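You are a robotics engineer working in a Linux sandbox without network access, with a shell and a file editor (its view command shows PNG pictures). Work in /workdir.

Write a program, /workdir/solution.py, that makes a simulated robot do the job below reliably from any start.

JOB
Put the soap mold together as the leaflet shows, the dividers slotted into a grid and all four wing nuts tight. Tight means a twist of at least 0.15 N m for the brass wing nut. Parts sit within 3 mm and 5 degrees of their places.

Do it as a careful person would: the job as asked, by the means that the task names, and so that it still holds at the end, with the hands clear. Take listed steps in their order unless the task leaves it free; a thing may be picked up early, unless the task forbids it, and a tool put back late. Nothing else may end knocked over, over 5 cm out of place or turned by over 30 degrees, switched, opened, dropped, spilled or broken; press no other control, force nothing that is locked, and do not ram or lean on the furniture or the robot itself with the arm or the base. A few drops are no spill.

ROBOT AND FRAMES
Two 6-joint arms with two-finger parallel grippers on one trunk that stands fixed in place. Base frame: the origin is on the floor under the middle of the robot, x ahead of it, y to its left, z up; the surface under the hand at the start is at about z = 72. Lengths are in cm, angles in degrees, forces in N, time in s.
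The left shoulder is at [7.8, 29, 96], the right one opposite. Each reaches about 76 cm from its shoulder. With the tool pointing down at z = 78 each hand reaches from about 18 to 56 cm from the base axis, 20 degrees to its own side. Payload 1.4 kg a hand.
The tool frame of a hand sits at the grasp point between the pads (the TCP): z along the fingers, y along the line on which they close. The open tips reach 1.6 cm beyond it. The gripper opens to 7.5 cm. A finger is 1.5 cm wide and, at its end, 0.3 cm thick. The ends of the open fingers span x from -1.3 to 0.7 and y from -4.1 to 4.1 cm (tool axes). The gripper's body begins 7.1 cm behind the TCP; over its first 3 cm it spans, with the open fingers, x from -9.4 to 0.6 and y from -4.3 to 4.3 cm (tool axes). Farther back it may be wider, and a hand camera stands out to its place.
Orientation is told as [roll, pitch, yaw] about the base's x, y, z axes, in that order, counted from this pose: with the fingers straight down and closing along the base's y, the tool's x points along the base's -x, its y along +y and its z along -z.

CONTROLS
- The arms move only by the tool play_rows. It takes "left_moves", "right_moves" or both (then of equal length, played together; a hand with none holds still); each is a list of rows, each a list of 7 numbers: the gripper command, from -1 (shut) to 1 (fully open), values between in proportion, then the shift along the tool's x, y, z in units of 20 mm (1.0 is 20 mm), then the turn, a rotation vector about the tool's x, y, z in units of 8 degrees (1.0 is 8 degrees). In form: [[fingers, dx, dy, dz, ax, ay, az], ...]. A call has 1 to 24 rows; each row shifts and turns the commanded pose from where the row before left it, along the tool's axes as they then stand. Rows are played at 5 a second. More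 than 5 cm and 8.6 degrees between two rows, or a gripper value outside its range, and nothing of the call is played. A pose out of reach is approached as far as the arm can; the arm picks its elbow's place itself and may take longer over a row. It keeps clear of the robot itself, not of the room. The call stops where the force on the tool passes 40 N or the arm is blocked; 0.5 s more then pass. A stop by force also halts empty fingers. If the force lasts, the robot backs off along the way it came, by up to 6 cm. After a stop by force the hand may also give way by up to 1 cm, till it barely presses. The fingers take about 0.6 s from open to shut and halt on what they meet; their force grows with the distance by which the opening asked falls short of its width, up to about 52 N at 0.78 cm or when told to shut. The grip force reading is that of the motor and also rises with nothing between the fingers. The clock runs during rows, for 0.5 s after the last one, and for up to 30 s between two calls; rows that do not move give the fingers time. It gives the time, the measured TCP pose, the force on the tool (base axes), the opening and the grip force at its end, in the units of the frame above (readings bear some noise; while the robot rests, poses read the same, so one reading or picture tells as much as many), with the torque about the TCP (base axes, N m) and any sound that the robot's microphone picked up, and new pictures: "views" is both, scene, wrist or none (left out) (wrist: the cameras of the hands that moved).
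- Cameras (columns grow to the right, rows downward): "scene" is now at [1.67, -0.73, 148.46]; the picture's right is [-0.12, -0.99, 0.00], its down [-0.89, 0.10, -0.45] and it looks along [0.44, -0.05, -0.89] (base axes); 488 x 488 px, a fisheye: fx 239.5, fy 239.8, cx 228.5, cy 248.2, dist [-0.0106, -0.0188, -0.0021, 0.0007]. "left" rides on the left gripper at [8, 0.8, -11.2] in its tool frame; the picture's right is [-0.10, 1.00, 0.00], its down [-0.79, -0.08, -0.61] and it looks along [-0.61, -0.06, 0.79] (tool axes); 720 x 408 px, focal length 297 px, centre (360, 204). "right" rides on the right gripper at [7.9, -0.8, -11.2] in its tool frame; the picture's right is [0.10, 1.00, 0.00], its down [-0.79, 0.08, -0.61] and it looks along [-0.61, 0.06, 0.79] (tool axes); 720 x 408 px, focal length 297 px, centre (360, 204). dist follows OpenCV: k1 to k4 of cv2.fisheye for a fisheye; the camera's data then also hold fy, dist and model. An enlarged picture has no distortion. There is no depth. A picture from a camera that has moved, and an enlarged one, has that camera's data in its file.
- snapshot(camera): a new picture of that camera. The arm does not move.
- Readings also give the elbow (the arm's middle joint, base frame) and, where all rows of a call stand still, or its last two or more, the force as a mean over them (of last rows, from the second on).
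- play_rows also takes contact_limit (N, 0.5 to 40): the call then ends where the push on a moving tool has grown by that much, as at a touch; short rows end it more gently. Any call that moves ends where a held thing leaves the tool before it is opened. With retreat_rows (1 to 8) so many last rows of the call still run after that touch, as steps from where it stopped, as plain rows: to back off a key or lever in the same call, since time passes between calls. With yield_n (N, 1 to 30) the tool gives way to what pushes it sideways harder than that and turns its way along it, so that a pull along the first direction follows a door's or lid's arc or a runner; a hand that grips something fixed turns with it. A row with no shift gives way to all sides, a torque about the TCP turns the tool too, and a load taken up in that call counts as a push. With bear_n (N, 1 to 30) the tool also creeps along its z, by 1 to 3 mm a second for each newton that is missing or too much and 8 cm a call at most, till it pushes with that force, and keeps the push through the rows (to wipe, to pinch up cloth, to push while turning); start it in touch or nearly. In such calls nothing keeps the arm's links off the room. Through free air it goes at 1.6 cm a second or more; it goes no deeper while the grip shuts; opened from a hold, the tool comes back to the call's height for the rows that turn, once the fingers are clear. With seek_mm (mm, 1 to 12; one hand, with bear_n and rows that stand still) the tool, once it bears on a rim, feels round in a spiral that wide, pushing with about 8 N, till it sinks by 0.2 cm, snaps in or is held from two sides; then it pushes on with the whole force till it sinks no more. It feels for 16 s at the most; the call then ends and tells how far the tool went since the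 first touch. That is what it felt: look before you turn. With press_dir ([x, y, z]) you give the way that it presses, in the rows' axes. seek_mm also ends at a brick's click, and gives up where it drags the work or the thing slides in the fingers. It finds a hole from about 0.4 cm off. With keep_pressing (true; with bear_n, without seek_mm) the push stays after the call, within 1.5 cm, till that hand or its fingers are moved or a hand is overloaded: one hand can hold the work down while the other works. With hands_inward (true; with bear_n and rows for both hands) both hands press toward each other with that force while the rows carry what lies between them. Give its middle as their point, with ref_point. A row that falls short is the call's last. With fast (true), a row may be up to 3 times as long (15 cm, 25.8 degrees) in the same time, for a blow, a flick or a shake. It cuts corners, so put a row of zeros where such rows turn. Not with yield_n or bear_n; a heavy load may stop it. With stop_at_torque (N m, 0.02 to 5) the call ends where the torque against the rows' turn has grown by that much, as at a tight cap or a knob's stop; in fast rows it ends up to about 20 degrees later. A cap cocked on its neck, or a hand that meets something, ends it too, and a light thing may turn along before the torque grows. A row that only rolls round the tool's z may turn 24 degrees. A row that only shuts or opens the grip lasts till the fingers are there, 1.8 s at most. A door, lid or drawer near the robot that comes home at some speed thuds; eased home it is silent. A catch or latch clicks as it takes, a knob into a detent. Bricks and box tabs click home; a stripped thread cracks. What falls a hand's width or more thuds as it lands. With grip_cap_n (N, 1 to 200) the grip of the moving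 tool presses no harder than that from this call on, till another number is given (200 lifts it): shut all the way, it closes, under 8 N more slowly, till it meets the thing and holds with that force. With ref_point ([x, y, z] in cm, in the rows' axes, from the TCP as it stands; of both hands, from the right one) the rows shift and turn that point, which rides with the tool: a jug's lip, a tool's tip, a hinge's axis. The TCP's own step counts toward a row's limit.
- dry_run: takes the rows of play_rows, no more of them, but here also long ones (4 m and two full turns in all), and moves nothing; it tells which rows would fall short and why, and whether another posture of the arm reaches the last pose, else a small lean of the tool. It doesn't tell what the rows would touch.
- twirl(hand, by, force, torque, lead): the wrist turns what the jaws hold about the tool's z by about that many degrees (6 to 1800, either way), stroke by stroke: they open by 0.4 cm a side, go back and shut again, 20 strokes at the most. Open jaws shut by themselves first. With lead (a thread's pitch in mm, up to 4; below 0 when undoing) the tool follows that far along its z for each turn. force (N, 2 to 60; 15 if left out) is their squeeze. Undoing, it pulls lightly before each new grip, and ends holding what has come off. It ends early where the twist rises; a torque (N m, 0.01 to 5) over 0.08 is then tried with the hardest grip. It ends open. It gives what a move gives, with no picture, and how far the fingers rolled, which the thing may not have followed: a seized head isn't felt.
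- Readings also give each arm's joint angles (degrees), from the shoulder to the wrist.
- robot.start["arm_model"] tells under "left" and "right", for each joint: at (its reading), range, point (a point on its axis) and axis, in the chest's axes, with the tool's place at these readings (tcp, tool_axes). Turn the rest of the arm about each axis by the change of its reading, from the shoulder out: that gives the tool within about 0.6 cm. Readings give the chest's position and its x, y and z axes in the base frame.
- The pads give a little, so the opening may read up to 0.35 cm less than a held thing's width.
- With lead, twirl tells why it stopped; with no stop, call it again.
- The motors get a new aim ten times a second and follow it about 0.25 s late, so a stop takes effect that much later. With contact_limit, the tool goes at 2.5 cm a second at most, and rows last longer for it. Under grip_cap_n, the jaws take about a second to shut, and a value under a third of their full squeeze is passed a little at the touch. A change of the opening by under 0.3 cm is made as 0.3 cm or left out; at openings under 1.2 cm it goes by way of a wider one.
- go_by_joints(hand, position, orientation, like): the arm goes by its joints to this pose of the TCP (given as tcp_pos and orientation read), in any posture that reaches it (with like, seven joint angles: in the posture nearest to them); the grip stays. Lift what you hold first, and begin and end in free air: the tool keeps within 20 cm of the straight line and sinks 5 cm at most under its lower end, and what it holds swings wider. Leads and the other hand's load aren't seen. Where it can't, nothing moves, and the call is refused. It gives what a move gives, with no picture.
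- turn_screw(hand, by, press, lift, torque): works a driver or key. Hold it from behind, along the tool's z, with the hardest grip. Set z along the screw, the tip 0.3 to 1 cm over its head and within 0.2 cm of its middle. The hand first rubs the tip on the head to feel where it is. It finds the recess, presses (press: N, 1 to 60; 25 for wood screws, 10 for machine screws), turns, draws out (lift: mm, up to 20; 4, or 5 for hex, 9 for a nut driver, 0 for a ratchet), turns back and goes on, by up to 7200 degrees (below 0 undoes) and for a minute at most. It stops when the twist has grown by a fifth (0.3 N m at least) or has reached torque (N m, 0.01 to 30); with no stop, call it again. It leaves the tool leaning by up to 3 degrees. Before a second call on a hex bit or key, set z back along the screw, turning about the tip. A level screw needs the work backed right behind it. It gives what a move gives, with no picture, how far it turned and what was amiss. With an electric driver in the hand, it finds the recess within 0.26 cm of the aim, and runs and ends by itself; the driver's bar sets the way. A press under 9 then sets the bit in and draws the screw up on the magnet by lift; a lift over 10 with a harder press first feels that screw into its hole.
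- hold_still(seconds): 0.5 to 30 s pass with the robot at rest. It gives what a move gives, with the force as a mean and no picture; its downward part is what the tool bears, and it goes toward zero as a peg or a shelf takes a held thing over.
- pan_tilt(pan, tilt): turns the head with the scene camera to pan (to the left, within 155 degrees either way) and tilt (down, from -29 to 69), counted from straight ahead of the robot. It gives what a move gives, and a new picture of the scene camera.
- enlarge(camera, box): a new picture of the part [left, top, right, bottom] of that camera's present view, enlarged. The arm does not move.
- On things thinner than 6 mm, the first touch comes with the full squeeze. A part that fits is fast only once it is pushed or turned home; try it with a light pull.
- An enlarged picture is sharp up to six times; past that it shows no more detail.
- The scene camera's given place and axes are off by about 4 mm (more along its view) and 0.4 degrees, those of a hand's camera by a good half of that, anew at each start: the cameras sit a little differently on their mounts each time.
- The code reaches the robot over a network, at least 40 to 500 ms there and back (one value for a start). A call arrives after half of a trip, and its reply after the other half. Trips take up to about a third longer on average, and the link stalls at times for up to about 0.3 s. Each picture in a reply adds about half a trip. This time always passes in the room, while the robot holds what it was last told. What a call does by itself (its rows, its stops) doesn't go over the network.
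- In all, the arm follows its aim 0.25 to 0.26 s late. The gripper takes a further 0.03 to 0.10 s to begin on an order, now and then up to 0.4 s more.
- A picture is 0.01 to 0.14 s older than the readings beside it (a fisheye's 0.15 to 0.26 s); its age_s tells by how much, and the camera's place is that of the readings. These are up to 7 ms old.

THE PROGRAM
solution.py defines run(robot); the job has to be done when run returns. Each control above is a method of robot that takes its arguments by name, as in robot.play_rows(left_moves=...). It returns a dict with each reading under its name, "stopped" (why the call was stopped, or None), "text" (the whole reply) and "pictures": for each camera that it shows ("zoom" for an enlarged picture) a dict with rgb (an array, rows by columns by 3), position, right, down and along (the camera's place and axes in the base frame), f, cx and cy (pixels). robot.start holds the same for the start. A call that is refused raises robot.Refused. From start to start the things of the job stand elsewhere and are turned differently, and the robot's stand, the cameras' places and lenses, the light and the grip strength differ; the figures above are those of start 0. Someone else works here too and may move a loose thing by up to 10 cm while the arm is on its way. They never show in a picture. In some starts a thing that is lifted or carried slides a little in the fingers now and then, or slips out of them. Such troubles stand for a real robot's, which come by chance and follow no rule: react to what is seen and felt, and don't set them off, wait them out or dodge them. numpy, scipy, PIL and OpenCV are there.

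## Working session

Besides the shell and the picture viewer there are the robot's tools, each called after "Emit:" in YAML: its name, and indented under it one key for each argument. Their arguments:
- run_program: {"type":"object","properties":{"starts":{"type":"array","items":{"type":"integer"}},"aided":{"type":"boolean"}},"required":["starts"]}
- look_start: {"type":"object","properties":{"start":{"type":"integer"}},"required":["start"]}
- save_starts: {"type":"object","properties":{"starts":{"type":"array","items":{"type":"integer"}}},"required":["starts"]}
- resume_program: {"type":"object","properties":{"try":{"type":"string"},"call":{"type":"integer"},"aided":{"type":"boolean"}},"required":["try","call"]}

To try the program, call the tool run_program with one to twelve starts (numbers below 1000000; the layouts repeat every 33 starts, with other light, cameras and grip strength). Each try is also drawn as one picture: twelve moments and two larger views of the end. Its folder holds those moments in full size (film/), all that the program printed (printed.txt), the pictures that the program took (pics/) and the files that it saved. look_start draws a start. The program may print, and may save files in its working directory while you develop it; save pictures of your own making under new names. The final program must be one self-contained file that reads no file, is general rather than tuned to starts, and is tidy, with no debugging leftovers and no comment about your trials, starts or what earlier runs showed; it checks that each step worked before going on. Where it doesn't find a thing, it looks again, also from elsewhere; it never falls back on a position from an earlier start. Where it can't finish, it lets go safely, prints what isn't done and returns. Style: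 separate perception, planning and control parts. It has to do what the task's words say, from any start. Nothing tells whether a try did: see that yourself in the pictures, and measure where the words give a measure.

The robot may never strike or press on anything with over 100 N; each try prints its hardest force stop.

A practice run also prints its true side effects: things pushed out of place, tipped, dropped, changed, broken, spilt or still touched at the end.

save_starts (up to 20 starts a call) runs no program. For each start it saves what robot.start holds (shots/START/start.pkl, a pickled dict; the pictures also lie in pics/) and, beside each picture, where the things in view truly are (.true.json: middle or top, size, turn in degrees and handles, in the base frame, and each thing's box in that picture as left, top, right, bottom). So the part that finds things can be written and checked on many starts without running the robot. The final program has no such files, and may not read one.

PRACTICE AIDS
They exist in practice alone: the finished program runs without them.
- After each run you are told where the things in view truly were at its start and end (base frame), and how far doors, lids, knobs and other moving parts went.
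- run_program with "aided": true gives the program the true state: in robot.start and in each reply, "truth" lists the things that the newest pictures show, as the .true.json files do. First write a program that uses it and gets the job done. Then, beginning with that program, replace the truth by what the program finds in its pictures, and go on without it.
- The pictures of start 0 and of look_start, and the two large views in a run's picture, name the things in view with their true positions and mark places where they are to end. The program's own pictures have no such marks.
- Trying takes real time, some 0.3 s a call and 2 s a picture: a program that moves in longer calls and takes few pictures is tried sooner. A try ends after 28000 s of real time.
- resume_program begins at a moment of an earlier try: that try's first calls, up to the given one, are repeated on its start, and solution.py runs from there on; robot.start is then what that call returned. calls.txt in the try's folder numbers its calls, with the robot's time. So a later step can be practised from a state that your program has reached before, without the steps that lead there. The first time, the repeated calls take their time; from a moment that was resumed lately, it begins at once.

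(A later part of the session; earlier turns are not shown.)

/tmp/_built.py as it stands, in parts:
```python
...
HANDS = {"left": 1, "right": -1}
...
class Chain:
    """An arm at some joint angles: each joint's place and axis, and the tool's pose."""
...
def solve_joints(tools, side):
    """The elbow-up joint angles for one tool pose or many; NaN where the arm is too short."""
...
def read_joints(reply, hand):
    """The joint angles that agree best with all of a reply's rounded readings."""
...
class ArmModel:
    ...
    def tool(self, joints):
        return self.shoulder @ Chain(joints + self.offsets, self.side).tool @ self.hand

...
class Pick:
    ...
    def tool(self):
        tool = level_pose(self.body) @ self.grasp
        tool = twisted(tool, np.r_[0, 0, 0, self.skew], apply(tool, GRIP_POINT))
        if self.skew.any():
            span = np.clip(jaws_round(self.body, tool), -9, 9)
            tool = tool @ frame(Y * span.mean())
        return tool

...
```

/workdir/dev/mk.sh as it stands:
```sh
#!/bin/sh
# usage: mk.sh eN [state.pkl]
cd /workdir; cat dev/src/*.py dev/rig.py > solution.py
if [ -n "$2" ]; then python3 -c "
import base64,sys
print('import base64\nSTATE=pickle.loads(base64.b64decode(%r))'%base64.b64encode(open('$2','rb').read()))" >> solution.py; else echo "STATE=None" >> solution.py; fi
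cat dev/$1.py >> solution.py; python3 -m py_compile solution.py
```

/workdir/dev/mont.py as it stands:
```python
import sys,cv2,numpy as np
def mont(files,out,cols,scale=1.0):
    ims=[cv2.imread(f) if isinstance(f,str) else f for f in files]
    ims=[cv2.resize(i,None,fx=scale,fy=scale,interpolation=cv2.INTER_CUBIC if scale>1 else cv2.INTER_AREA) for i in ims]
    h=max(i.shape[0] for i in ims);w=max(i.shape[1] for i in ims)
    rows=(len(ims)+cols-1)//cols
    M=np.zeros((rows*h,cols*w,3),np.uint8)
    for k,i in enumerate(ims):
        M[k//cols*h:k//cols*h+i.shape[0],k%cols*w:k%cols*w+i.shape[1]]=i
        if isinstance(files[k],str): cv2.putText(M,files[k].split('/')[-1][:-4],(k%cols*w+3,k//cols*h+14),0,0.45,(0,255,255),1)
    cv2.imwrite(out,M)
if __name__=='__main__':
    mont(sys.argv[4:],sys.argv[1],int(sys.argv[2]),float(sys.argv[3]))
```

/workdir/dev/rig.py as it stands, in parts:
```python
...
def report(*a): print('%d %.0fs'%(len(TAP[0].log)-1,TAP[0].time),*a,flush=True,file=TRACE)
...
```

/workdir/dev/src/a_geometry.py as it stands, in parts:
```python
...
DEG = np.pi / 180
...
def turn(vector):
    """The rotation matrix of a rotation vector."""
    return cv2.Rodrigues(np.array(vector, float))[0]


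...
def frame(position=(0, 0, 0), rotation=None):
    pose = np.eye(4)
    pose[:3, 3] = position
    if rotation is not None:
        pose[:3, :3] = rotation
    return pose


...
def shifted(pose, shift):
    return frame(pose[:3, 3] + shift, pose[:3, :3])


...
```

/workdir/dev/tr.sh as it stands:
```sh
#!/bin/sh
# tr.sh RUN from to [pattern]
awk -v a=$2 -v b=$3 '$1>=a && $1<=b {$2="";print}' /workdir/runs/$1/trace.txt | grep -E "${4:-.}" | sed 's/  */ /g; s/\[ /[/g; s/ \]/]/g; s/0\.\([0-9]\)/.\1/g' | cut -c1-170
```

```bash
cd /workdir; ls runs | tail -12; ls runs/025_start0 | head -30; sh dev/tr.sh 025_start11 0 400 "align|pass|FITTED|settled" | cut -c1-230 | head -70
```

```text
022_start3
023_start0
023_start11
023_start3
023_start7
024_start0
024_start11
024_start3
024_start7
025_start0
025_start11
025_start3
calls.txt
film
film.png
log.pkl
look_0017_0.jpg
look_0017_1.jpg
look_0025_0.jpg
look_0025_1.jpg
look_0034_0.jpg
look_0034_1.jpg
look_0038_0.jpg
look_0038_1.jpg
look_0047_0.jpg
look_0047_1.jpg
look_0056_0.jpg
look_0056_1.jpg
look_0060_0.jpg
look_0060_1.jpg
look_0063_0.jpg
look_0063_1.jpg
look_0069_0.jpg
look_0069_1.jpg
look_0078_0.jpg
look_0078_1.jpg
look_0081_0.jpg
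look_0083_0.jpg
look_0094_0.jpg
look_0094_1.jpg
look_0097_0.jpg
look_0101_0.jpg
101 align .85 .71 [-.27 -.06 -.31 -.21 -.05 -.14] [-.09 -.02 -.12] err [.02 -.06 .08] t1
105 settled [.04 .05 -.09 0. .04 .05]
108 pass 6.0 0 felt 6.59 .84 [.02 .03 6.39 .02 .03 6.34] [-.09 -.02 -.07] [1.7, -.9, .7] err [.03 -.06 .17] t0
111 pass -1.2 0 felt .07 .78 [.08 -.08 .03 -.03 -.08 .08] [-.09 .04 -.46] [.9, -.4, 3.9] err [.01 -.08 .06] t0
113 FITTED long wall ([3.1, .2, 76.9], 92.0, 0)
122 align .85 .7 [-.17 .26 .42 -.3 .25 .18] [-.04 -.12 -.21] err [-.05 .07 .01] t1
127 settled [.26 -.18 .2 .24 -.18 .22]
130 pass 6.0 0 felt 7.56 .85 [.52 -.37 7.3 .51 -.38 7.39] [-.03 -.11 .47] [-7.5, 5.0, -1.5] err [-.06 .08 .05] t2
133 pass 6.0 .2 felt 7.58 .85 [.59 -.43 7.35 .66 -.42 7.38] [-.07 -.1 1.53] [-2.0, 1.8, -.3] err [-.04 .02 .07] t1
136 pass 6.0 .35 felt 7.65 .85 [.88 -.57 7.4 .82 -.57 7.39] [-.04 -.09 2.89] [-3.5, 3.3, -.2] err [-.04 .07 -0.] t2
139 align .84 .69 [.95 -.62 .55 .89 -.62 .58] [-.04 -.09 2.9] err [-.07 .03 .07] t2
144 settled [.04 -0. .1 -.01 -0. .02]
146 align .84 .71 [.06 -.17 .02 -.04 -.17 .02] [-.02 -.08 2.82] err [-.01 .08 .03] t0
151 settled [.09 -.09 .15 .07 -.09 .04]
154 pass 6.0 0 felt 7.26 .83 [.15 -.14 7.24 .15 -.14 7.37] [-.04 -.09 2.51] [5.3, -6.0, 5.3] err [.01 .02 .01] t1
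157 pass 6.0 .2 felt 7.32 .85 [.1 -.1 6.95 .14 -.09 7.38] [-.08 -.09 2.19] [-5.4, 4.0, .4] err [-0. -.01 -.03] t1
160 pass 6.0 .35 felt 7.28 .85 [.1 -.09 6.71 .14 -.08 7.4] [-.08 -.1 1.35] [-4.6, 3.4, .4] err [-.01 .02 .06] t1
163 align .84 .7 [-.05 .01 -.02 0. .01 .51] [-.05 -.1 1.41] err [-.03 .11 -.05] t1
169 settled [.1 -.07 -.11 .11 -.07 .14]
171 align .85 .7 [.05 -.22 -.12 .04 -.22 .18] [-.05 -.1 1.41] err [-.06 .06 .03] t0
172 settled [-.02 .03 -0. -.02 .03 .04]
175 pass 6.0 0 felt 7.40 .85 [.31 -.17 7.27 .31 -.17 7.37] [-.04 -.09 1.87] [5.5, -3.2, 4.9] err [-.04 .08 .02] t1
178 pass 6.0 .2 felt 7.55 .83 [.49 -.37 7.28 .48 -.37 7.38] [-.05 -.07 2.76] [-4.1, 2.3, -.2] err [-0. .09 .04] t2
181 pass 6.0 .35 felt 7.62 .82 [.62 -.48 7.32 .6 -.48 7.36] [.01 -.07 4.22] [-4.5, 2.8, -.1] err [.02 .07 .04] t2
184 align .82 .7 [.6 -.47 .66 .58 -.47 .69] [-0. -.07 4.16] err [.01 .08 -.02] t2
190 settled [-.1 .01 -.1 -.04 .01 -.08]
192 align .82 .7 [-.22 -.05 -.28 -.18 -.04 -.23] [0. -.08 3.9] err [-.02 0. .05] t0
195 settled [-.02 -.02 .02 .03 -.02 .06]
198 pass 6.0 0 felt 7.50 .82 [.28 -.26 7.26 .28 -.26 7.48] [-.03 -.07 3.91] [-1.7, .2, 2.3] err [.01 0. -.03] t1
201 pass 6.0 .2 felt 7.47 .81 [.5 -.28 7.32 .52 -.28 7.35] [-.02 -.06 4.78] [-4.8, 3.7, -1.2] err [-.07 .06 .04] t2
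204 pass 6.0 .35 felt 7.43 .81 [.56 -.28 7.3 .53 -.29 7.35] [.01 -.05 5.4] [-4.5, 3.7, -.7] err [-.04 .07 .03] t2
```

View /workdir/start0/pics/000_scene.png

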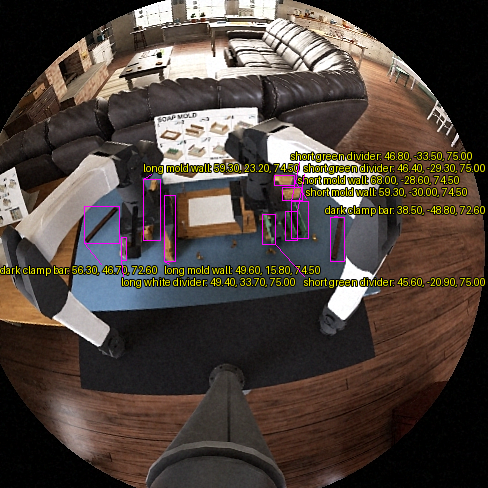

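```bash
cd /workdir; cat dev/lib.py; cat dev/tr.sh; cat dev/ed.py; cat > dev/t32.py <<'E'
import sys,pickle
from lib import *
log=pickle.load(open('../runs/%s/log.pkl'%sys.argv[1],'rb'))
a,b=int(sys.argv[2]),int(sys.argv[3])
cmd={};q={}
for h in HANDS:
    q[h]=read_joints(log[0][2],h);cmd[h]=Chain(q[h],HANDS[h]).tool
for n,(name,kw,r,_) in enumerate(log):
    if n==0 or 'left_joint angles' not in r: continue
    for h in HANDS:
        rows=kw.get(h+'_moves')
        qn=read_joints(r,h)
        if rows:
            c0=solve_joints(cmd[h],HANDS[h])
            for row in rows:
                cmd[h]=cmd[h]@frame(np.array(row[1:4])*2,turn(np.array(row[4:])*8*DEG))
            if r['stopped'] or 'out of reach' in r['text']: cmd[h]=Chain(qn,HANDS[h]).tool
            c1=solve_joints(cmd[h],HANDS[h])
            if a<=n<=b: print(n,h[0],len(rows),'dc',np.round((c1-c0)/DEG,2),'dq',np.round((qn-q[h])/DEG,2),'lag',np.round((c1-qn)/DEG,2),r['stopped'] or '')
        q[h]=qn
E
cd dev; python3 t32.py 025_start11 98 200 | cut -c1-170
```

```text
import glob,pickle,json,sys,time,os
_src=''.join(open(f).read() for f in sorted(glob.glob('/workdir/dev/src/*.py')))
open('/tmp/_built.py','w').write(_src)
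exec(compile(_src,'/tmp/_built.py','exec'))
np.set_printoptions(precision=2,suppress=True,linewidth=200)
KIND={'long mold wall':'long wall','short mold wall':'short wall','dark clamp bar':'bar','long white divider':'white divider','short green divider':'green divider'}
def nut_lying(c,yaw):
    ax=np.array([np.cos(yaw),np.sin(yaw),0]); return frame(np.array([c[0],c[1],72.75])-0.95*ax,np.column_stack([np.cross(Z,ax),Z,ax]))
def truth_bodies(T):
    out=[]
    for t in T:
        c=t['centre'];y=t['yaw']*DEG
        if t['name'] in KIND: out.append(Body(KIND[t['name']],flat(*c,y)))
        elif 'nut' in t['name']: out.append(Body('nut',nut_lying(c,y-np.pi/2)))
        elif 'base' in t['name']: out.append(Body('base',flat(c[0],c[1],72,y+np.pi/2)))
        elif 'narrow' in t['name']: out.append(Body('white rack',flat(c[0],c[1],72,y+np.pi/2)))
        elif 'wide' in t['name']: out.append(Body('green rack',flat(c[0],c[1],72,y+np.pi/2)))
    return out
def overlay(view,targets,scenery=(),k=2,gap=4.0,score=True):
    im=cv2.resize(view.rgb.astype(np.uint8)[...,::-1],None,fx=k,fy=k,interpolation=cv2.INTER_CUBIC)
    e=Edges(view,targets,scenery,gap)
    if len(e.owner):
        s=e.scores(1).max(1)
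        for p,q in zip(e.pixels,s):
            c=tuple(int(v) for v in np.rint(((p+.5)*k-.5)*16))
            cv2.circle(im,c,14 if k>1 else 8,(0,int(255*min(1,q*2)),int(255*min(1,2-2*q))) if score else (255,0,255),-1,cv2.LINE_AA,4)
    return im
sys.path.insert(0,'/workdir/dev')
from mont import mont
def start0():
    L=pickle.load(open('/workdir/runs/008_start0/log.pkl','rb'))
    B=[b for b in truth_bodies(L[0][2]['truth'])]
    return B+[Body('base',flat(55,-2,72)),Body('white rack',flat(49.5,31.6,72,2*DEG)),Body('green rack',flat(46.2,-27.2,72,5*DEG))]

def read_tool(r,h): return frame(r[h+'_tcp_pos'],tool_rotation(r[h+'_orientation']))
def wrist_view(r,h,key=None):
    return View(r['pictures'][key or h],blockers=gripper_bodies(read_tool(r,h),r[h+'_grip_width']))
def tw(a,b): return twist_between(a,b)*[1,1,1,57.3,57.3,57.3]
def draw_layout(things,title='',k=3.0,extra=()):
    W,H=int(150*k),int(92*k)
    im=np.full((H,W,3),235,np.uint8)
    f=lambda p:np.rint(np.column_stack([(72-p[:,1])*k,(97-p[:,0])*k])*16).astype(np.int32)
    for s in (1,-1):
        for r in (49,61): cv2.circle(im,tuple(int(v) for v in f(np.array([[6,30*s]]))[0]),int(r*k*16),(190,190,190),1,cv2.LINE_AA,4)
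    col={'base':(60,110,160),'long wall':(60,170,230),'short wall':(30,140,255),'bar':(40,40,80),'nut':(0,0,255),'white divider':(255,255,255),'green divider':(0,160,0),'leaflet':(200,180,180),'white rack':(150,150,150),'green rack':(150,150,150)}
    for b in things:
        cv2.fillConvexPoly(im,f(footprint(b)),col[b.kind],cv2.LINE_AA,4)
        if b.kind.endswith('wall'):
            p=f(apply(b.pose,[(0,0,0),(0,-2.5,0)]));cv2.line(im,tuple(map(int,p[0])),tuple(map(int,p[1])),(0,0,0),1,cv2.LINE_AA,4)
        if b.kind=='nut':
            p=f(apply(b.pose,[(0,0,0),(0,0,4)]));cv2.line(im,tuple(map(int,p[0])),tuple(map(int,p[1])),(0,0,0),1,cv2.LINE_AA,4)
    for b in extra: cv2.polylines(im,[f(footprint(b))],True,(200,0,200),1,cv2.LINE_AA,4)
    cv2.putText(im,title,(4,14),0,.5,(0,0,0),1,cv2.LINE_AA);cv2.rectangle(im,(0,0),(W-1,H-1),(0,0,0))
    return im
def layouts():
    return {k:[Body(a,p) for a,p in v] for k,v in pickle.load(open('/workdir/dev/layouts.pkl','rb')).items()}

from PIL import Image
def pic_groups(run):
    g={}
    for f in sorted(glob.glob(run+'/pics/*.png'),key=lambda f:int(os.path.basename(f).split('_')[0])):
        n,c=os.path.basename(f)[:-4].split('_');g.setdefault(int(n),{})[c]=f
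    return list(g.values())
def load_pic(f):
    d=json.load(open(f[:-4]+'.json'));d['rgb']=np.array(Image.open(f).convert('RGB'));return d
class Replay:
    def __init__(s,run):
        run='/workdir/runs/'+run;s.L=pickle.load(open(run+'/log.pkl','rb'));s.G=pic_groups(run);s.i=0;s.g=0;s.start=s.L[0][2]
    def __getattr__(s,name):
        def call(**kw):
            s.i+=1;n,k,r,_=s.L[s.i];assert n==name,(s.i,n,name);r=dict(r)
            if n in('snapshot','enlarge','pan_tilt') or k.get('views'):
                s.g+=1;r['pictures']={c:load_pic(f) for c,f in s.G[s.g].items()}
            return r
        return call
def replay_calib(run):
    robot=Replay(run);rig=Rig(robot)
    rig.follow({a:spaced(a.side,[a.joints,posture(PARKED,a.side)],3.5) for a in rig.arms})
    rig.aim_head();V=rig.overview();things=survey(V)
    sights=calibrate(rig,things,V)
    return robot,rig,things,V,sights
#!/bin/sh
# tr.sh RUN from to [pattern]
awk -v a=$2 -v b=$3 '$1>=a && $1<=b {$2="";print}' /workdir/runs/$1/trace.txt | grep -E "${4:-.}" | sed 's/  */ /g; s/\[ /[/g; s/ \]/]/g; s/0\.\([0-9]\)/.\1/g' | cut -c1-170
def sub(f,a,b):
    f='/workdir/dev/src/'+{'a':'a_geometry','b':'b_models','c':'c_vision','c2':'c_vision2','d':'d_arm','e':'e_plan','f':'f_control','g':'g_calib','h':'h_skills','i':'i_job'}[f]+'.py' if len(f)<3 else f
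    s=open(f).read(); assert s.count(a)==1,(f,a,s.count(a)); open(f,'w').write(s.replace(a,b))
def between(f,a,z,b):
    """replace from the start of a up to (not including) z"""
    f='/workdir/dev/src/'+{'a':'a_geometry','b':'b_models','c':'c_vision','c2':'c_vision2','d':'d_arm','e':'e_plan','f':'f_control','g':'g_calib','h':'h_skills','i':'i_job'}[f]+'.py' if len(f)<3 else f
    s=open(f).read(); assert s.count(a)==1,(f,a,s.count(a)); i=s.index(a); j=s.index(z,i+1) if z else len(s); open(f,'w').write(s[:i]+b+s[j:])
99 l 21 dc [-45.73 -31.4   39.46  -6.59  -0.93 -37.29] dq [-45.74 -32.47  39.25  -6.81  -0.9  -37.08] lag [-0.09 -0.53 -0.31  0.78  0.03 -0.1 ] 
102 l 1 dc [ 0.04 -1.29 -0.08  0.07  1.34  0.86] dq [ 0.11 -0.31  0.2   0.31  0.76  0.46] lag [-0.16 -1.5  -0.59  0.54  0.62  0.31] 
103 l 1 dc [ 0.17 -0.12  0.12 -0.37 -0.19 -0.95] dq [ 0.05 -0.15 -0.02 -0.25 -0.1  -0.35] lag [-0.03 -1.48 -0.45  0.41  0.52 -0.29] 
104 l 1 dc [ 0.08  0.3  -0.05 -0.12 -0.17  0.16] dq [ 0.04  0.01  0.03 -0.07  0.01  0.07] lag [ 0.01 -1.19 -0.52  0.36  0.33 -0.2 ] 
105 l 1 dc [ 0.06  0.14  0.01 -0.09 -0.02  0.16] dq [ 0.02 -0.    0.03 -0.24  0.03 -0.02] lag [ 0.04 -1.05 -0.54  0.51  0.28 -0.03] 
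106 l 5 dc [-0.39  1.33  3.1  -3.84  0.38  0.49] dq [-0.15  0.27  2.47 -3.52 -0.01  0.03] lag [-0.19  0.01  0.1   0.18  0.68  0.44] 
109 l 17 dc [ -0.01   6.85   5.86 -13.    -0.37   0.07] dq [ -0.16   5.76   5.92 -11.88  -0.03   0.39] lag [-0.04  1.11  0.04 -0.93  0.34  0.13] 
112 l 1 dc [0. 0. 0. 0. 0. 0.] dq [ 0.14 -0.06 -0.02  0.08 -0.17  0.01] lag [-0.18  1.16  0.06 -1.01  0.51  0.12] 
113 l 3 dc [ 0.28 -6.4  -3.35  8.3   0.06 -0.34] dq [ 0.02 -4.42 -2.63  6.9   0.24 -0.08] lag [ 0.08 -0.81 -0.67  0.39  0.33 -0.14] 
114 l 20 dc [ 53.27  21.37 -28.64  -0.15  -0.42  30.59] dq [ 53.25  19.72 -29.     0.01   0.02  30.  ] lag [ 0.1   0.83 -0.3   0.23 -0.11  0.45] 
116 l 5 dc [-0.17  4.43  0.33 -4.72 -0.31 -0.05] dq [-0.06  4.68  0.44 -4.3  -0.12  0.27] lag [-0.    0.58 -0.41 -0.18 -0.3   0.13] 
117 l 1 dc [0. 0. 0. 0. 0. 0.] dq [ 0.   -0.01  0.   -0.33 -0.11 -0.1 ] lag [-0.    0.59 -0.41  0.15 -0.19  0.23] 
118 l 3 dc [-0.1  -2.88 -1.67  3.44  0.    0.05] dq [-0.1  -0.39 -0.98  3.07 -0.07  0.01] lag [-0.   -1.9  -1.09  0.52 -0.11  0.27] 
120 l 21 dc [-35.52  -1.49 -18.98  23.01  -6.82 -48.47] dq [-35.5   -2.26 -18.57  23.02  -6.74 -47.88] lag [-0.02 -1.13 -1.51  0.5  -0.19 -0.32] 
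123 l 1 dc [-0.05  2.24 -1.97 -0.03 -0.07  1.14] dq [-0.01  0.03 -0.36 -0.94 -0.11  0.69] lag [-0.06  1.08 -3.12  1.41 -0.15  0.14] 
124 l 1 dc [ 0.05  0.34  0.26 -0.85  0.18 -0.87] dq [ 0.03  1.18 -1.2  -0.4  -0.03 -0.47] lag [-0.04  0.24 -1.65  0.96  0.06 -0.26] 
125 l 1 dc [ 0.06  0.01 -1.19  1.61  0.04  0.07] dq [ 0.05  0.33 -1.29  1.98  0.02  0.04] lag [-0.03 -0.09 -1.55  0.59  0.09 -0.23] 
126 l 1 dc [ 0.06  0.21 -0.06  0.11  0.05  0.13] dq [ 0.01 -0.01  0.5  -0.47  0.03  0.03] lag [ 0.02  0.12 -2.1   1.17  0.11 -0.13] 
127 l 1 dc [ 0.02 -0.09  0.47 -0.56 -0.38  0.07] dq [-0.03  0.01  0.06 -0.01 -0.07 -0.02] lag [ 0.08  0.02 -1.69  0.61 -0.2  -0.04] 
128 l 5 dc [ 0.4  -1.28  5.03 -4.55 -0.25  0.07] dq [ 0.34 -1.77  4.46 -4.16 -0.36  0.11] lag [ 0.14  0.51 -1.12  0.22 -0.09 -0.08] 
131 l 21 dc [ 0.03  0.1   1.36 -0.81 -0.66 -0.26] dq [ 0.12 -0.47  0.85 -0.89 -0.61 -0.09] lag [ 0.05  1.09 -0.62  0.3  -0.14 -0.26] 
134 l 23 dc [ 0.13 -1.41  2.69 -1.99 -0.58 -0.03] dq [ 0.13 -1.24  2.37 -2.3  -0.6  -0.37] lag [ 0.05  0.92 -0.29  0.61 -0.12  0.08] 
137 l 2 dc [-0.3  -0.49 -3.91  2.03  0.49  0.22] dq [-0.03  0.14 -2.32  1.93 -0.02 -0.04] lag [-0.22  0.29 -1.88  0.72  0.39  0.34] 
140 l 2 dc [ 0.9  -2.47  4.38 -1.57 -1.7  -0.26] dq [ 0.43 -1.03  3.87 -1.67 -1.05  0.15] lag [ 0.25 -1.14 -1.37  0.81 -0.27 -0.07] 
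141 l 1 dc [-0.09 -0.21 -0.05  1.37  0.21 -0.5 ] dq [-0.01 -0.21  0.22  0.83 -0.03 -0.11] lag [ 0.16 -1.14 -1.63  1.36 -0.03 -0.46] 
142 l 1 dc [-0.07 -0.24  0.15 -0.2   0.05 -0.07] dq [-0.02 -0.01 -0.07  0.07  0.05 -0.24] lag [ 0.11 -1.37 -1.41  1.08 -0.03 -0.29] 
143 l 1 dc [-0.05 -0.09 -0.12 -0.    0.09  0.12] dq [-0.02 -0.01 -0.6   0.76 -0.03  0.01] lag [ 0.08 -1.45 -0.93  0.32  0.08 -0.19] 
144 l 1 dc [-0.03  0.54 -0.65 -0.28 -0.01  0.09] dq [-0.08 -0.09  0.1  -0.71  0.14  0.02] lag [ 0.13 -0.82 -1.68  0.75 -0.07 -0.11] 
147 l 1 dc [-0.09  0.05  0.1   0.92  0.9   0.81] dq [ 0.01 -0.01  0.01  0.92  0.54  0.56] lag [ 0.03 -0.77 -1.58  0.76  0.29  0.13] 
148 l 1 dc [ 0.    0.06 -0.   -1.25 -0.08 -0.91] dq [-0.01 -0.02 -0.81 -0.77 -0.06 -0.36] lag [ 0.04 -0.69 -0.77  0.28  0.27 -0.42] 
149 l 1 dc [-0.01  0.01  0.47  0.12 -0.14  0.17] dq [-0.07  0.03  0.77 -0.09 -0.1  -0.01] lag [ 0.1  -0.72 -1.08  0.49  0.23 -0.24] 
150 l 1 dc [-0.07  0.05  0.14 -0.01 -0.13  0.08] dq [ 0.01 -0.02  0.    0.05 -0.   -0.01] lag [ 0.02 -0.64 -0.94  0.42  0.1  -0.15] 
151 l 1 dc [ 0.01 -0.01  0.05  0.09 -0.02  0.03] dq [ 0.    0.    0.02 -0.    0.01 -0.  ] lag [ 0.03 -0.66 -0.9   0.52  0.07 -0.12] 
152 l 5 dc [ 0.51  0.92  3.15 -3.61 -0.91 -0.22] dq [ 0.19 -0.24  1.71 -1.88 -0.26  0.05] lag [ 0.35  0.5   0.53 -1.21 -0.58 -0.39] 
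155 l 21 dc [-0.4   0.45 -1.31  1.04  0.36  0.13] dq [ 0.04 -0.16  0.62 -0.42 -0.55 -0.13] lag [-0.09  1.11 -1.39  0.24  0.34 -0.13] 
158 l 21 dc [-0.28  0.19 -0.35  0.27  0.32  0.23] dq [-0.17  0.25 -0.24  0.21  0.37  0.06] lag [-0.2   1.05 -1.5   0.3   0.28  0.03] 
161 l 2 dc [ 0.19 -1.85 -1.94  2.4  -0.54  0.07] dq [ 0.09  0.27 -2.7   2.9  -0.17  0.04] lag [-0.1  -1.06 -0.74 -0.21 -0.09  0.06] 
164 l 1 dc [-0.54  2.68 -2.91  1.93  1.44  0.38] dq [-0.38  1.24 -2.63  1.53  1.07  0.08] lag [-0.27  0.38 -1.02  0.19  0.28  0.35] 
165 l 1 dc [ 0.16  0.2   0.12  0.11 -1.02 -0.26] dq [-0.    0.49 -0.22  0.23 -0.56 -0.02] lag [-0.11  0.08 -0.68  0.07 -0.19  0.12] 
166 l 1 dc [ 0.06 -0.25  0.57 -0.14  0.1  -0.11] dq [ 0.08 -0.06  0.97 -0.51 -0.09 -0.01] lag [-0.12 -0.11 -1.08  0.44  0.    0.02] 
167 l 1 dc [ 0.11 -1.5   0.11 -0.67 -0.02 -0.05] dq [ 0.12  0.08 -0.53  0.27 -0.08 -0.01] lag [-0.13 -1.69 -0.44 -0.5   0.06 -0.02] 
168 l 1 dc [ 0.13 -0.07 -0.59  0.22 -0.04 -0.04] dq [-0.06 -0.38  0.06 -0.36  0.15 -0.02] lag [ 0.06 -1.38 -1.08  0.08 -0.14 -0.04] 
169 l 1 dc [-0.05  0.24 -0.01  0.32  0.17 -0.03] dq [-0.01 -0.03  0.15 -0.08  0.03  0.06] lag [ 0.02 -1.11 -1.24  0.49  0.01 -0.13] 
172 l 1 dc [-0.01  0.11  0.13  0.31  0.84  0.06] dq [ 0.    0.02 -0.    0.56  0.51 -0.01] lag [ 0.01 -1.02 -1.12  0.23  0.34 -0.06] 
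173 l 5 dc [-0.22  1.04  3.54 -4.21  0.09  0.17] dq [-0.13 -0.84  2.76 -3.3   0.11  0.11] lag [-0.08  0.86 -0.33 -0.69  0.33  0.  ] 
176 l 21 dc [ 0.2  -0.34  0.24 -0.11 -0.96 -0.37] dq [ 0.09 -0.9   1.74 -1.85 -0.41 -0.12] lag [ 0.02  1.42 -1.84  1.05 -0.23 -0.24] 
179 l 21 dc [ 0.31 -0.88  1.72 -1.31 -0.63 -0.01] dq [ 0.32 -0.8   1.59 -1.64 -0.8  -0.19] lag [ 0.01  1.34 -1.7   1.39 -0.05 -0.06] 
182 l 2 dc [-0.3  -1.76 -1.54  0.84  0.35  0.3 ] dq [-0.2   0.1  -2.46  2.54  0.11  0.03] lag [-0.09 -0.52 -0.78 -0.32  0.18  0.21] 
185 l 2 dc [ 0.84 -0.67  2.35 -0.68 -1.53 -0.82] dq [ 0.41 -0.49  2.8  -1.68 -0.79 -0.06] lag [ 0.34 -0.7  -1.23  0.68 -0.56 -0.55] 
186 l 1 dc [-0.17 -0.82 -0.    1.16  0.33  0.3 ] dq [ 0.01 -0.58  0.93  0.82 -0.1   0.02] lag [ 0.16 -0.94 -2.17  1.01 -0.12 -0.27] 
187 l 1 dc [-0.05  0.01  0.89 -1.52 -0.03 -0.32] dq [ 0.03  0.01 -0.28 -0.17  0.03 -0.39] lag [ 0.08 -0.95 -1.   -0.34 -0.18 -0.21] 
188 l 1 dc [-0.    0.15 -0.32 -0.48  0.07  0.94] dq [-0.02 -0.01  0.24 -1.22 -0.07  0.41] lag [ 0.09 -0.78 -1.57  0.41 -0.04  0.33] 
189 l 1 dc [-0.03  0.05  0.23  1.17 -0.05 -0.16] dq [-0.03 -0.03 -0.01  0.85 -0.05  0.11] lag [ 0.09 -0.7  -1.33  0.72 -0.04  0.06] 
190 l 1 dc [-0.04  0.01 -0.02 -0.82  0.62  0.02] dq [ 0.03  0.03  0.04 -0.19  0.19  0.03] lag [ 0.02 -0.72 -1.38  0.09  0.39  0.05] 
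193 l 1 dc [ 0.02 -0.86  0.05  0.24  0.33 -0.77] dq [ 0.08 -0.03 -0.18  0.17  0.06 -0.5 ] lag [-0.03 -1.55 -1.15  0.15  0.66 -0.21] 
194 l 1 dc [ 0.08 -0.03 -0.19  0.25 -0.08  0.08] dq [-0.05 -0.25  0.23 -0.15  0.15  0.05] lag [ 0.1  -1.34 -1.57  0.55  0.42 -0.18] 
195 l 1 dc [-0.06  0.3   0.23 -0.61  0.1   0.84] dq [-0.04  0.15 -0.53  0.19  0.18  0.38] lag [ 0.09 -1.19 -0.81 -0.25  0.34  0.27] 
196 l 5 dc [ 0.37  2.65  0.53 -1.35 -1.17 -0.94] dq [ 0.04  0.33  0.55 -1.4  -0.12 -0.1 ] lag [ 0.42  1.13 -0.84 -0.2  -0.72 -0.57] 
199 l 21 dc [-0.34 -0.1  -0.45  0.51  0.29  0.24] dq [ 0.02 -0.16  0.38 -0.76 -0.23 -0.14] lag [ 0.06  1.19 -1.67  1.07 -0.19 -0.19] 
```

```bash
cd /workdir/dev; python3 - <<'E'
from lib import *
log=pickle.load(open('../runs/025_start11/log.pkl','rb'))
for n in (102,120,123,124,125,126,127,141,142,143,144,147,148,149,150):
    r=log[n][2];print(n,r['time'],np.round(read_joints(r,'left')/DEG,2),r['left_tcp_pos'],r['left_orientation'],r['left_ft_force'],np.round(log[n][1]['left_moves'][0],3))
print(log[124][2]['text'])
print(log[148][2]['text'])
E
```

```text
102 198.4 [-55.11  36.33  -7.2  -28.75   1.38 -32.32] [30.05, 0.34, 86.64] [0.9, 1.0, -87.4] [-1.4, 2.4, -2.8] [-1.    0.03  0.2  -0.45 -0.23 -0.05 -0.12]
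120 224.9 [-37.56  59.47 -49.53 -16.24  -5.68 -49.98] [46.49, 1.03, 86.65] [1.1, -8.5, -87.9] [1.1, 0.3, -2.8] [-1.    0.04 -0.03 -0.35  0.02  0.05  0.  ]
123 226.5 [-37.58  59.5  -49.89 -17.18  -5.78 -49.3 ] [46.84, 0.66, 86.78] [2.0, -9.4, -87.4] [-8.2, 6.9, -3.3] [-1.   -0.07  0.08  0.53  0.03  0.01 -0.14]
124 227.4 [-37.54  60.68 -51.1  -17.58  -5.82 -49.77] [47.24, 0.39, 86.32] [2.4, -9.5, -87.9] [5.6, -5.3, -1.3] [-1.    0.    0.14  0.2  -0.04 -0.    0.11]
125 228.2 [-37.49  61.02 -52.38 -15.61  -5.8  -49.73] [46.96, 0.68, 86.59] [1.6, -9.0, -87.7] [-3.0, 1.0, -2.7] [-1.    0.06 -0.06 -0.27  0.04  0.04 -0.02]
126 229.0 [-37.48  61.01 -51.89 -16.08  -5.77 -49.7 ] [46.98, 0.69, 86.38] [1.5, -8.9, -87.6] [2.8, -1.8, -1.0] [-1.    0.06 -0.01  0.07  0.02  0.03 -0.03]
127 229.8 [-37.51  61.02 -51.83 -16.09  -5.84 -49.72] [46.93, 0.66, 86.34] [1.5, -8.9, -87.7] [-2.3, 1.7, -3.0] [-1.   -0.05 -0.01  0.08  0.01 -0.05 -0.01]
141 247.3 [-36.54  56.44 -42.39 -22.35  -8.51 -50.07] [46.65, 0.97, 85.96] [1.0, -11.8, -87.3] [-0.2, 0.2, -3.9] [-1.    0.14 -0.19 -0.13  0.09  0.11  0.05]
142 248.1 [-36.55  56.44 -42.46 -22.28  -8.46 -50.31] [46.67, 0.97, 86.0] [1.1, -11.8, -87.6] [-0.2, -1.3, -3.6] [-1.   -0.05  0.01 -0.06 -0.03 -0.02  0.02]
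143 248.9 [-36.57  56.43 -43.06 -21.52  -8.48 -50.3 ] [46.6, 0.99, 86.27] [1.0, -11.7, -87.6] [-0.4, 0.3, -2.3] [-1.   -0.04  0.02 -0.06 -0.03 -0.01 -0.01]
144 249.7 [-36.65  56.34 -42.96 -22.23  -8.34 -50.28] [46.81, 0.81, 86.31] [1.5, -12.1, -87.7] [2.3, -1.2, -2.6] [-1.   -0.09  0.1   0.1  -0.04 -0.03 -0.  ]
147 251.3 [-36.64  56.34 -42.96 -21.31  -7.8  -49.72] [46.55, 1.18, 86.31] [1.0, -11.1, -87.0] [4.4, -2.6, -1.7] [-1.    0.21 -0.15 -0.01  0.03  0.17 -0.11]
148 252.1 [-36.65  56.32 -43.77 -22.08  -7.86 -50.08] [47.1, 0.76, 86.71] [2.3, -12.2, -87.6] [6.3, -5.0, -0.8] [-1.   -0.17  0.23  0.06 -0.11 -0.1   0.13]
149 252.9 [-36.72  56.35 -43.   -22.17  -7.96 -50.09] [46.81, 0.85, 86.32] [1.8, -11.7, -87.6] [-6.3, 5.1, -3.8] [-1.    0.08 -0.12  0.09  0.07  0.03 -0.03]
150 253.7 [-36.71  56.33 -43.   -22.11  -7.97 -50.1 ] [46.8, 0.87, 86.34] [1.7, -11.7, -87.6] [3.8, -3.7, -1.1] [-1.   -0.01 -0.06  0.06  0.03  0.   -0.01]
time: 227.4
left_tcp_pos: [47.24, 0.39, 86.32]
left_orientation: [2.4, -9.5, -87.9]
left_ft_force: [5.6, -5.3, -1.3]
left_ft_torque: [0.0, 0.09, 0.05]
left_grip_width: 2.17
left_gripper_force: 51.8
left_joint angles: [37.5, 60.7, 0.0, 38.9, 72.4, 84.2, -49.8]
left_elbow: [25.8, 14.79, 108.9]
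right_tcp_pos: [13.95, -55.89, 97.23]
right_orientation: [-0.3, -0.2, -60.0]
right_ft_force: [0.4, -0.3, 0.1]
right_ft_torque: [-0.05, 0.04, -0.02]
right_grip_width: 2.64
right_gripper_force: 0.1
right_joint angles: [-71.0, 8.9, 0.0, 96.7, 74.2, 90.3, -11.0]
right_elbow: [7.99, -35.69, 122.09]
left joints allow a turn about the tool's z of: [60.0, -30.0]
chest position: [0.04, -0.0, 96.01]
chest axes: [[1.0, 0.0, -0.0001], [0.0, 1.0, 0.0], [0.0001, 0.0, 1.0]]
head pan, tilt: [-0.1, 58.0]
time: 252.1
left_tcp_pos: [47.1, 0.76, 86.71]
left_orientation: [2.3, -12.2, -87.6]
left_ft_force: [6.3, -5.0, -0.8]
left_ft_torque: [0.05, 0.03, 0.01]
left_grip_width: 2.17
left_gripper_force: 51.8
left_joint angles: [36.6, 56.3, 0.0, 46.3, 67.9, 82.1, -50.1]
left_elbow: [25.19, 15.7, 110.61]
right_tcp_pos: [13.97, -55.9, 97.29]
right_orientation: [-0.3, -0.3, -60.0]
right_ft_force: [1.9, -0.1, -1.1]
right_ft_torque: [-0.05, 0.01, 0.0]
right_grip_width: 2.64
right_gripper_force: 0.0
right_joint angles: [-71.0, 8.8, 0.0, 96.6, 74.2, 90.2, -11.0]
right_elbow: [7.99, -35.69, 122.09]
left joints allow a turn about the tool's z of: [60.0, -170.0]
chest position: [0.03, -0.0, 96.01]
chest axes: [[1.0, 0.0, 0.0], [0.0, 1.0, 0.0], [0.0, 0.0, 1.0]]
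head pan, tilt: [-0.1, 58.0]
```

```bash
cd /workdir; cat > dev/e18.py <<'E'
def go(robot):
    h='left';r=robot.start
    q=read_joints(r,h);T=Chain(q,1).tool;R=T[:3,:3]
    st={'q':q,'c':T.copy()}
    def step(d,tag,n=1,z=0):
        loc=R.T@np.array(d,float)/2/n
        rows=[[-1,*map(float,loc),0,0,0]]*n+[[-1,0,0,0,0,0,0]]*z
        r=robot.play_rows(left_moves=rows)
        c0=solve_joints(st['c'],1);st['c']=shifted(st['c'],d);c1=solve_joints(st['c'],1)
        qn=read_joints(r,h)
        report(tag,'dc',(c1-c0)[1:4]/DEG,'dq',(qn-st['q'])[1:4]/DEG,'lag',(c1-qn)[1:4]/DEG,'dp',Chain(qn,1).tool[:3,3]-Chain(st['q'],1).tool[:3,3],r['left_ft_force'])
        st['q']=qn
    step((0,0,1.5),'up',3)
    for _ in range(3): step((0,0,0),'zero')
    rad=np.array([.79,-.61,0])
    for z in (0,3):
        for s in (-1,1):
            for _ in range(8): step(s*.12*Z,'z%d'%z,1,z)
        for s in (-1,1):
            for _ in range(6): step(s*.1*rad,'r%d'%z,1,z)
E
sh dev/mk.sh e18
```

```text
(no output)
```

Emit:
resume_program:
  try: "025_start11"
  call: 122
  aided: true

```text
start 11: the program ran to its end; ended at 291 s after 60 calls; force stops 0; side effects: soap wall2 is still touched; picture: runs/026_start11/film.png
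truly, at the start (base frame, cm): long mold wall middle [52.9, 22.5, 74.5], turned 174.0 degrees; short mold wall middle [65.6, -32.4, 74.5], turned -130.0 degrees; dark clamp bar middle [47.8, -43.3, 72.6], turned -11.0 degrees; long mold wall middle [55.5, 28.9, 74.5], turned -4.0 degrees; short mold wall middle [33.2, -28.0, 74.5], turned -111.0 degrees; dark clamp bar middle [39.0, 49.6, 72.6], turned 35.0 degrees; long white divider middle [52.0, 39.1, 75.0], turned 0.0 degrees; long white divider middle [52.0, 34.9, 75.0], turned 0.0 degrees; short green divider middle [46.5, -19.4, 75.0], turned 2.0 degrees; short green divider middle [46.7, -23.6, 75.0], turned 2.0 degrees; short green divider middle [46.8, -27.8, 75.0], turned 2.0 degrees; short green divider middle [46.9, -32.0, 75.0], turned 2.0 degrees; brass wing nut middle [32.7, -9.4, 72.7], turned 80.0 degrees; brass wing nut middle [29.8, 21.9, 72.7], turned 73.0 degrees; brass wing nut middle [24.6, -10.3, 72.7], turned -3.0 degrees; brass wing nut middle [29.1, 5.6, 72.7], turned -150.0 degrees
truly, at the end (base frame, cm): long mold wall middle [30.1, 0.2, 76.9], turned 92.0 degrees; short mold wall middle [65.6, -32.4, 74.5], turned -130.0 degrees; dark clamp bar middle [47.8, -43.3, 72.6], turned -11.0 degrees; long mold wall middle [46.7, 0.8, 87.6], turned -88.0 degrees; short mold wall middle [33.2, -28.0, 74.5], turned -111.0 degrees; dark clamp bar middle [39.0, 49.6, 72.6], turned 35.0 degrees; long white divider middle [52.0, 39.1, 75.0], turned 0.0 degrees; long white divider middle [52.0, 34.9, 75.0], turned 0.0 degrees; short green divider middle [46.5, -19.4, 75.0], turned 2.0 degrees; short green divider middle [46.7, -23.6, 75.0], turned 2.0 degrees; short green divider middle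 [46.8, -27.8, 75.0], turned 2.0 degrees; short green divider middle [46.9, -32.0, 75.0], turned 2.0 degrees; brass wing nut middle [36.2, 40.0, 73.0], turned 159.0 degrees; brass wing nut middle [29.8, 21.9, 72.7], turned 73.0 degrees; brass wing nut middle [30.1, -41.3, 73.0], turned -159.0 degrees; brass wing nut middle [32.6, -47.1, 73.0], turned 142.0 degrees
wall 241 s, cpu 1 s, 61 calls
```

```bash
cd /workdir; sh dev/tr.sh 026_start11 0 100
```

```text
1 up dc [.81 -4.97 4.16] dq [-.03 -3.8 3.23] lag [.84 -1.17 .93] dp [.09 -.02 1.69] [-2.0, 2.0, -2.7]
2 zero dc [0. 0. 0.] dq [.07 -.15 .11] lag [.78 -1.02 .82] dp [-.02 -.03 .01] [-1.3, 1.6, -3.4]
3 zero dc [0. 0. 0.] dq [0. -0. -.01] lag [.78 -1.02 .83] dp [0. -.01 0.] [-1.6, .5, -3.0]
4 zero dc [0. 0. 0.] dq [-0. -.02 -0.] lag [.78 -1. .84] dp [.01 -0. .01] [-1.3, 1.4, -2.7]
5 z0 dc [-.09 .46 -.36] dq [-0. -0. 0.] lag [.69 -.55 .47] dp [-.01 -.01 -0.] [1.3, .2, -2.5]
6 z0 dc [-.09 .44 -.36] dq [-.18 .16 -.32] lag [.78 -.27 .44] dp [.12 -.01 .08] [8.8, -5.7, -1.1]
7 z0 dc [-.08 .43 -.35] dq [.2 .22 -.05] lag [.5 -.06 .14] dp [-.11 -.01 -.26] [-5.5, 5.0, -3.9]
8 z0 dc [-.08 .42 -.34] dq [-.01 -.03 -.08] lag [.43 .39 -.12] dp [.05 -.01 .02] [.9, -1.5, -1.3]
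9 z0 dc [-.07 .41 -.34] dq [-.08 .34 -.35] lag [.44 .46 -.11] dp [.06 .02 -.09] [3.9, -2.9, -2.4]
10 z0 dc [-.07 .4 -.34] dq [-.13 .72 -.46] lag [.5 .14 .01] dp [-.06 .02 -.21] [3.1, -3.1, -.9]
11 z0 dc [-.06 .39 -.33] dq [.14 -.22 .08] lag [.3 .76 -.4] dp [.01 -.03 -.02] [1.3, -1.0, -1.4]
12 z0 dc [-.06 .38 -.33] dq [-.13 .48 -.54] lag [.37 .66 -.19] dp [.07 -.02 -.09] [7.1, -5.9, -.9]
13 z0 dc [.06 -.38 .33] dq [.17 -.23 .15] lag [.26 .51 -.01] dp [-.04 -.05 -.04] [.6, .3, -1.1]
14 z0 dc [.06 -.39 .33] dq [-.19 .28 -.16] lag [.52 -.17 .48] dp [.01 .03 .03] [2.9, -1.0, -2.5]
15 z0 dc [.07 -.4 .34] dq [-0. -.01 .18] lag [.59 -.56 .64] dp [-.05 .05 .01] [-.5, -.4, -2.4]
16 z0 dc [.07 -.41 .34] dq [-0. -.93 .65] lag [.67 -.05 .33] dp [.07 -.03 .41] [5.6, -5.0, -1.7]
17 z0 dc [.08 -.42 .34] dq [.21 -.27 .38] lag [.53 -.2 .29] dp [-.12 -.01 -.06] [-7.4, 5.7, -4.9]
18 z0 dc [.08 -.43 .35] dq [0. -1.06 .58] lag [.61 .43 .06] dp [.14 -.06 .46] [-3.4, 2.8, -3.5]
19 z0 dc [.09 -.44 .36] dq [-.06 -.11 .21] lag [.75 .09 .2] dp [-.01 .06 .09] [-.1, -1.5, -2.1]
20 z0 dc [.09 -.46 .36] dq [.09 -.36 .4] lag [.76 0. .17] dp [-.06 -0. .09] [-4.6, 3.4, -3.7]
21 r0 dc [-.57 1.08 -.52] dq [-.03 .38 -.23] lag [.22 .7 -.12] dp [-.05 0. -.15] [4.0, -2.5, .1]
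22 r0 dc [-.54 1.03 -.49] dq [-.25 1.18 -.42] lag [-.07 .56 -.19] dp [-.16 .15 -.31] [4.8, -3.2, -1.5]
23 r0 dc [-.52 .99 -.47] dq [-.39 1. -.5] lag [-.2 .54 -.16] dp [-.08 .06 -.11] [6.1, -4.6, -1.2]
24 r0 dc [-.5 .95 -.45] dq [-.59 1.25 -.59] lag [-.12 .25 -.02] dp [-.12 .07 -.06] [.3, .1, -2.0]
25 r0 dc [-.49 .92 -.43] dq [-.56 1.13 -.6] lag [-.05 .03 .14] dp [-.09 .05 -.04] [-.2, .7, -2.8]
26 r0 dc [-.47 .89 -.42] dq [-.01 -0. .01] lag [-.51 .93 -.29] dp [.02 .03 .01] [3.7, -3.1, -1.9]
27 r0 dc [.47 -.89 .42] dq [0. 0. 0.] lag [-.04 .04 .13] dp [0. 0. 0.] [3.5, -2.2, -2.7]
28 r0 dc [.49 -.92 .43] dq [.02 -.19 .16] lag [.43 -.69 .4] dp [.01 .01 .06] [-1.0, -.6, -3.0]
29 r0 dc [.5 -.95 .45] dq [.01 -.59 .14] lag [.92 -1.06 .71] dp [.12 -.11 .25] [-1.4, .6, -3.6]
30 r0 dc [.52 -.99 .47] dq [.22 -1.98 .94] lag [1.23 -.06 .24] dp [.24 -.2 .69] [-2.6, 1.8, -2.5]
31 r0 dc [.54 -1.03 .49] dq [.15 -.74 .42] lag [1.62 -.35 .31] dp [.05 -.06 .2] [-7.7, 5.4, -4.1]
32 r0 dc [.57 -1.08 .52] dq [.66 -1.21 .54] lag [1.52 -.22 .28] dp [.09 -.09 -.02] [-7.1, 5.3, -3.1]
33 z3 dc [-.09 .46 -.36] dq [.03 .14 -.09] lag [1.4 .1 .01] dp [.01 .03 -.08] [-5.9, 4.1, -3.1]
34 z3 dc [-.09 .44 -.36] dq [-0. .01 -.06] lag [1.31 .53 -.29] dp [.03 -0. -0.] [-1.9, 1.4, -1.2]
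35 z3 dc [-.08 .43 -.35] dq [-.01 .47 -.46] lag [1.24 .5 -.17] dp [.03 -.02 -.19] [.6, -.2, -.6]
36 z3 dc [-.08 .42 -.34] dq [-.01 .53 -.36] lag [1.17 .39 -.15] dp [-.03 .03 -.23] [.7, -.5, -.1]
37 z3 dc [-.07 .41 -.34] dq [0. .04 -.17] lag [1.09 .76 -.32] dp [.04 -.05 -.02] [1.2, -.4, -.7]
38 z3 dc [-.07 .4 -.34] dq [-.01 1.25 -.75] lag [1.03 -.09 .1] dp [-.12 .08 -.54] [.6, -1.7, -1.3]
39 z3 dc [-.06 .39 -.33] dq [.01 .07 -.2] lag [.96 .23 -.03] dp [.04 -.04 -.04] [-2.2, 1.5, -2.6]
40 z3 dc [-.06 .38 -.33] dq [.01 .01 -.05] lag [.9 .6 -.31] dp [.03 .02 -.01] [-1.2, .2, -1.4]
41 z3 dc [.06 -.38 .33] dq [-.01 .01 .02] lag [.97 .21 -0.] dp [-.02 -.01 .01] [.8, -1.0, -.7]
42 z3 dc [.06 -.39 .33] dq [.01 -.05 .07] lag [1.03 -.13 .26] dp [-.04 -.03 .01] [-2.1, 2.0, -2.8]
43 z3 dc [.07 -.4 .34] dq [-0. -.4 .41] lag [1.09 -.13 .18] dp [.01 .05 .18] [-4.1, 3.1, -2.5]
44 z3 dc [.07 -.41 .34] dq [0. -.04 .03] lag [1.16 -.51 .49] dp [-.01 -.01 .01] [-3.5, 2.1, -2.4]
45 z3 dc [.08 -.42 .34] dq [0. -.35 .28] lag [1.23 -.58 .55] dp [-.01 -.03 .15] [-3.0, 2.9, -2.9]
46 z3 dc [.08 -.43 .35] dq [.01 -.36 .34] lag [1.31 -.65 .56] dp [-.01 .01 .15] [-3.3, 3.5, -2.7]
47 z3 dc [.09 -.44 .36] dq [.01 -.38 .29] lag [1.39 -.72 .62] dp [.01 -.01 .16] [-3.3, 3.6, -2.2]
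48 z3 dc [.09 -.46 .36] dq [.01 -.82 .64] lag [1.48 -.36 .34] dp [.01 -.01 .35] [-3.9, 4.6, -3.4]
49 r3 dc [-.57 1.08 -.52] dq [-.02 .25 -.18] lag [.94 .47 0.] dp [-0. .02 -.1] [1.8, -1.1, -2.0]
50 r3 dc [-.54 1.03 -.49] dq [-0. 1.14 -.39] lag [.4 .36 -.1] dp [-.18 .17 -.5] [3.6, -2.1, -2.3]
51 r3 dc [-.52 .99 -.47] dq [-.02 .97 -.52] lag [-.1 .38 -.05] dp [-.11 .09 -.41] [5.1, -4.1, -2.0]
52 r3 dc [-.5 .95 -.45] dq [-.46 .93 -.42] lag [-.15 .4 -.08] dp [-.1 .05 -.03] [5.2, -3.8, -1.3]
53 r3 dc [-.49 .92 -.43] dq [-.56 1.14 -.56] lag [-.07 .18 .05] dp [-.11 .06 -.04] [6.1, -4.7, -1.0]
54 r3 dc [-.47 .89 -.42] dq [-.17 .43 -.23] lag [-.37 .63 -.14] dp [-.02 .04 -.04] [5.3, -4.1, -1.9]
55 r3 dc [.47 -.89 .42] dq [-.05 .06 -.05] lag [.15 -.32 .33] dp [-.02 -.03 .02] [-.3, .1, -3.4]
56 r3 dc [.49 -.92 .43] dq [.23 -1.95 .91] lag [.41 .71 -.16] dp [.27 -.16 .66] [.7, .8, -2.7]
57 r3 dc [.5 -.95 .45] dq [.02 -.29 .16] lag [.9 .05 .13] dp [.04 -.01 .11] [-.6, 1.4, -2.2]
58 r3 dc [.52 -.99 .47] dq [-0. -.42 .29] lag [1.42 -.52 .31] dp [.03 -.01 .19] [-3.8, 2.8, -2.9]
59 r3 dc [.54 -1.03 .49] dq [.26 -.89 .29] lag [1.71 -.67 .51] dp [.11 -.14 .18] [-4.3, 3.7, -2.8]
60 r3 dc [.57 -1.08 .52] dq [.75 -1.45 .68] lag [1.52 -.3 .35] dp [.13 -.06 .01] [-6.1, 4.1, -2.8]
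```

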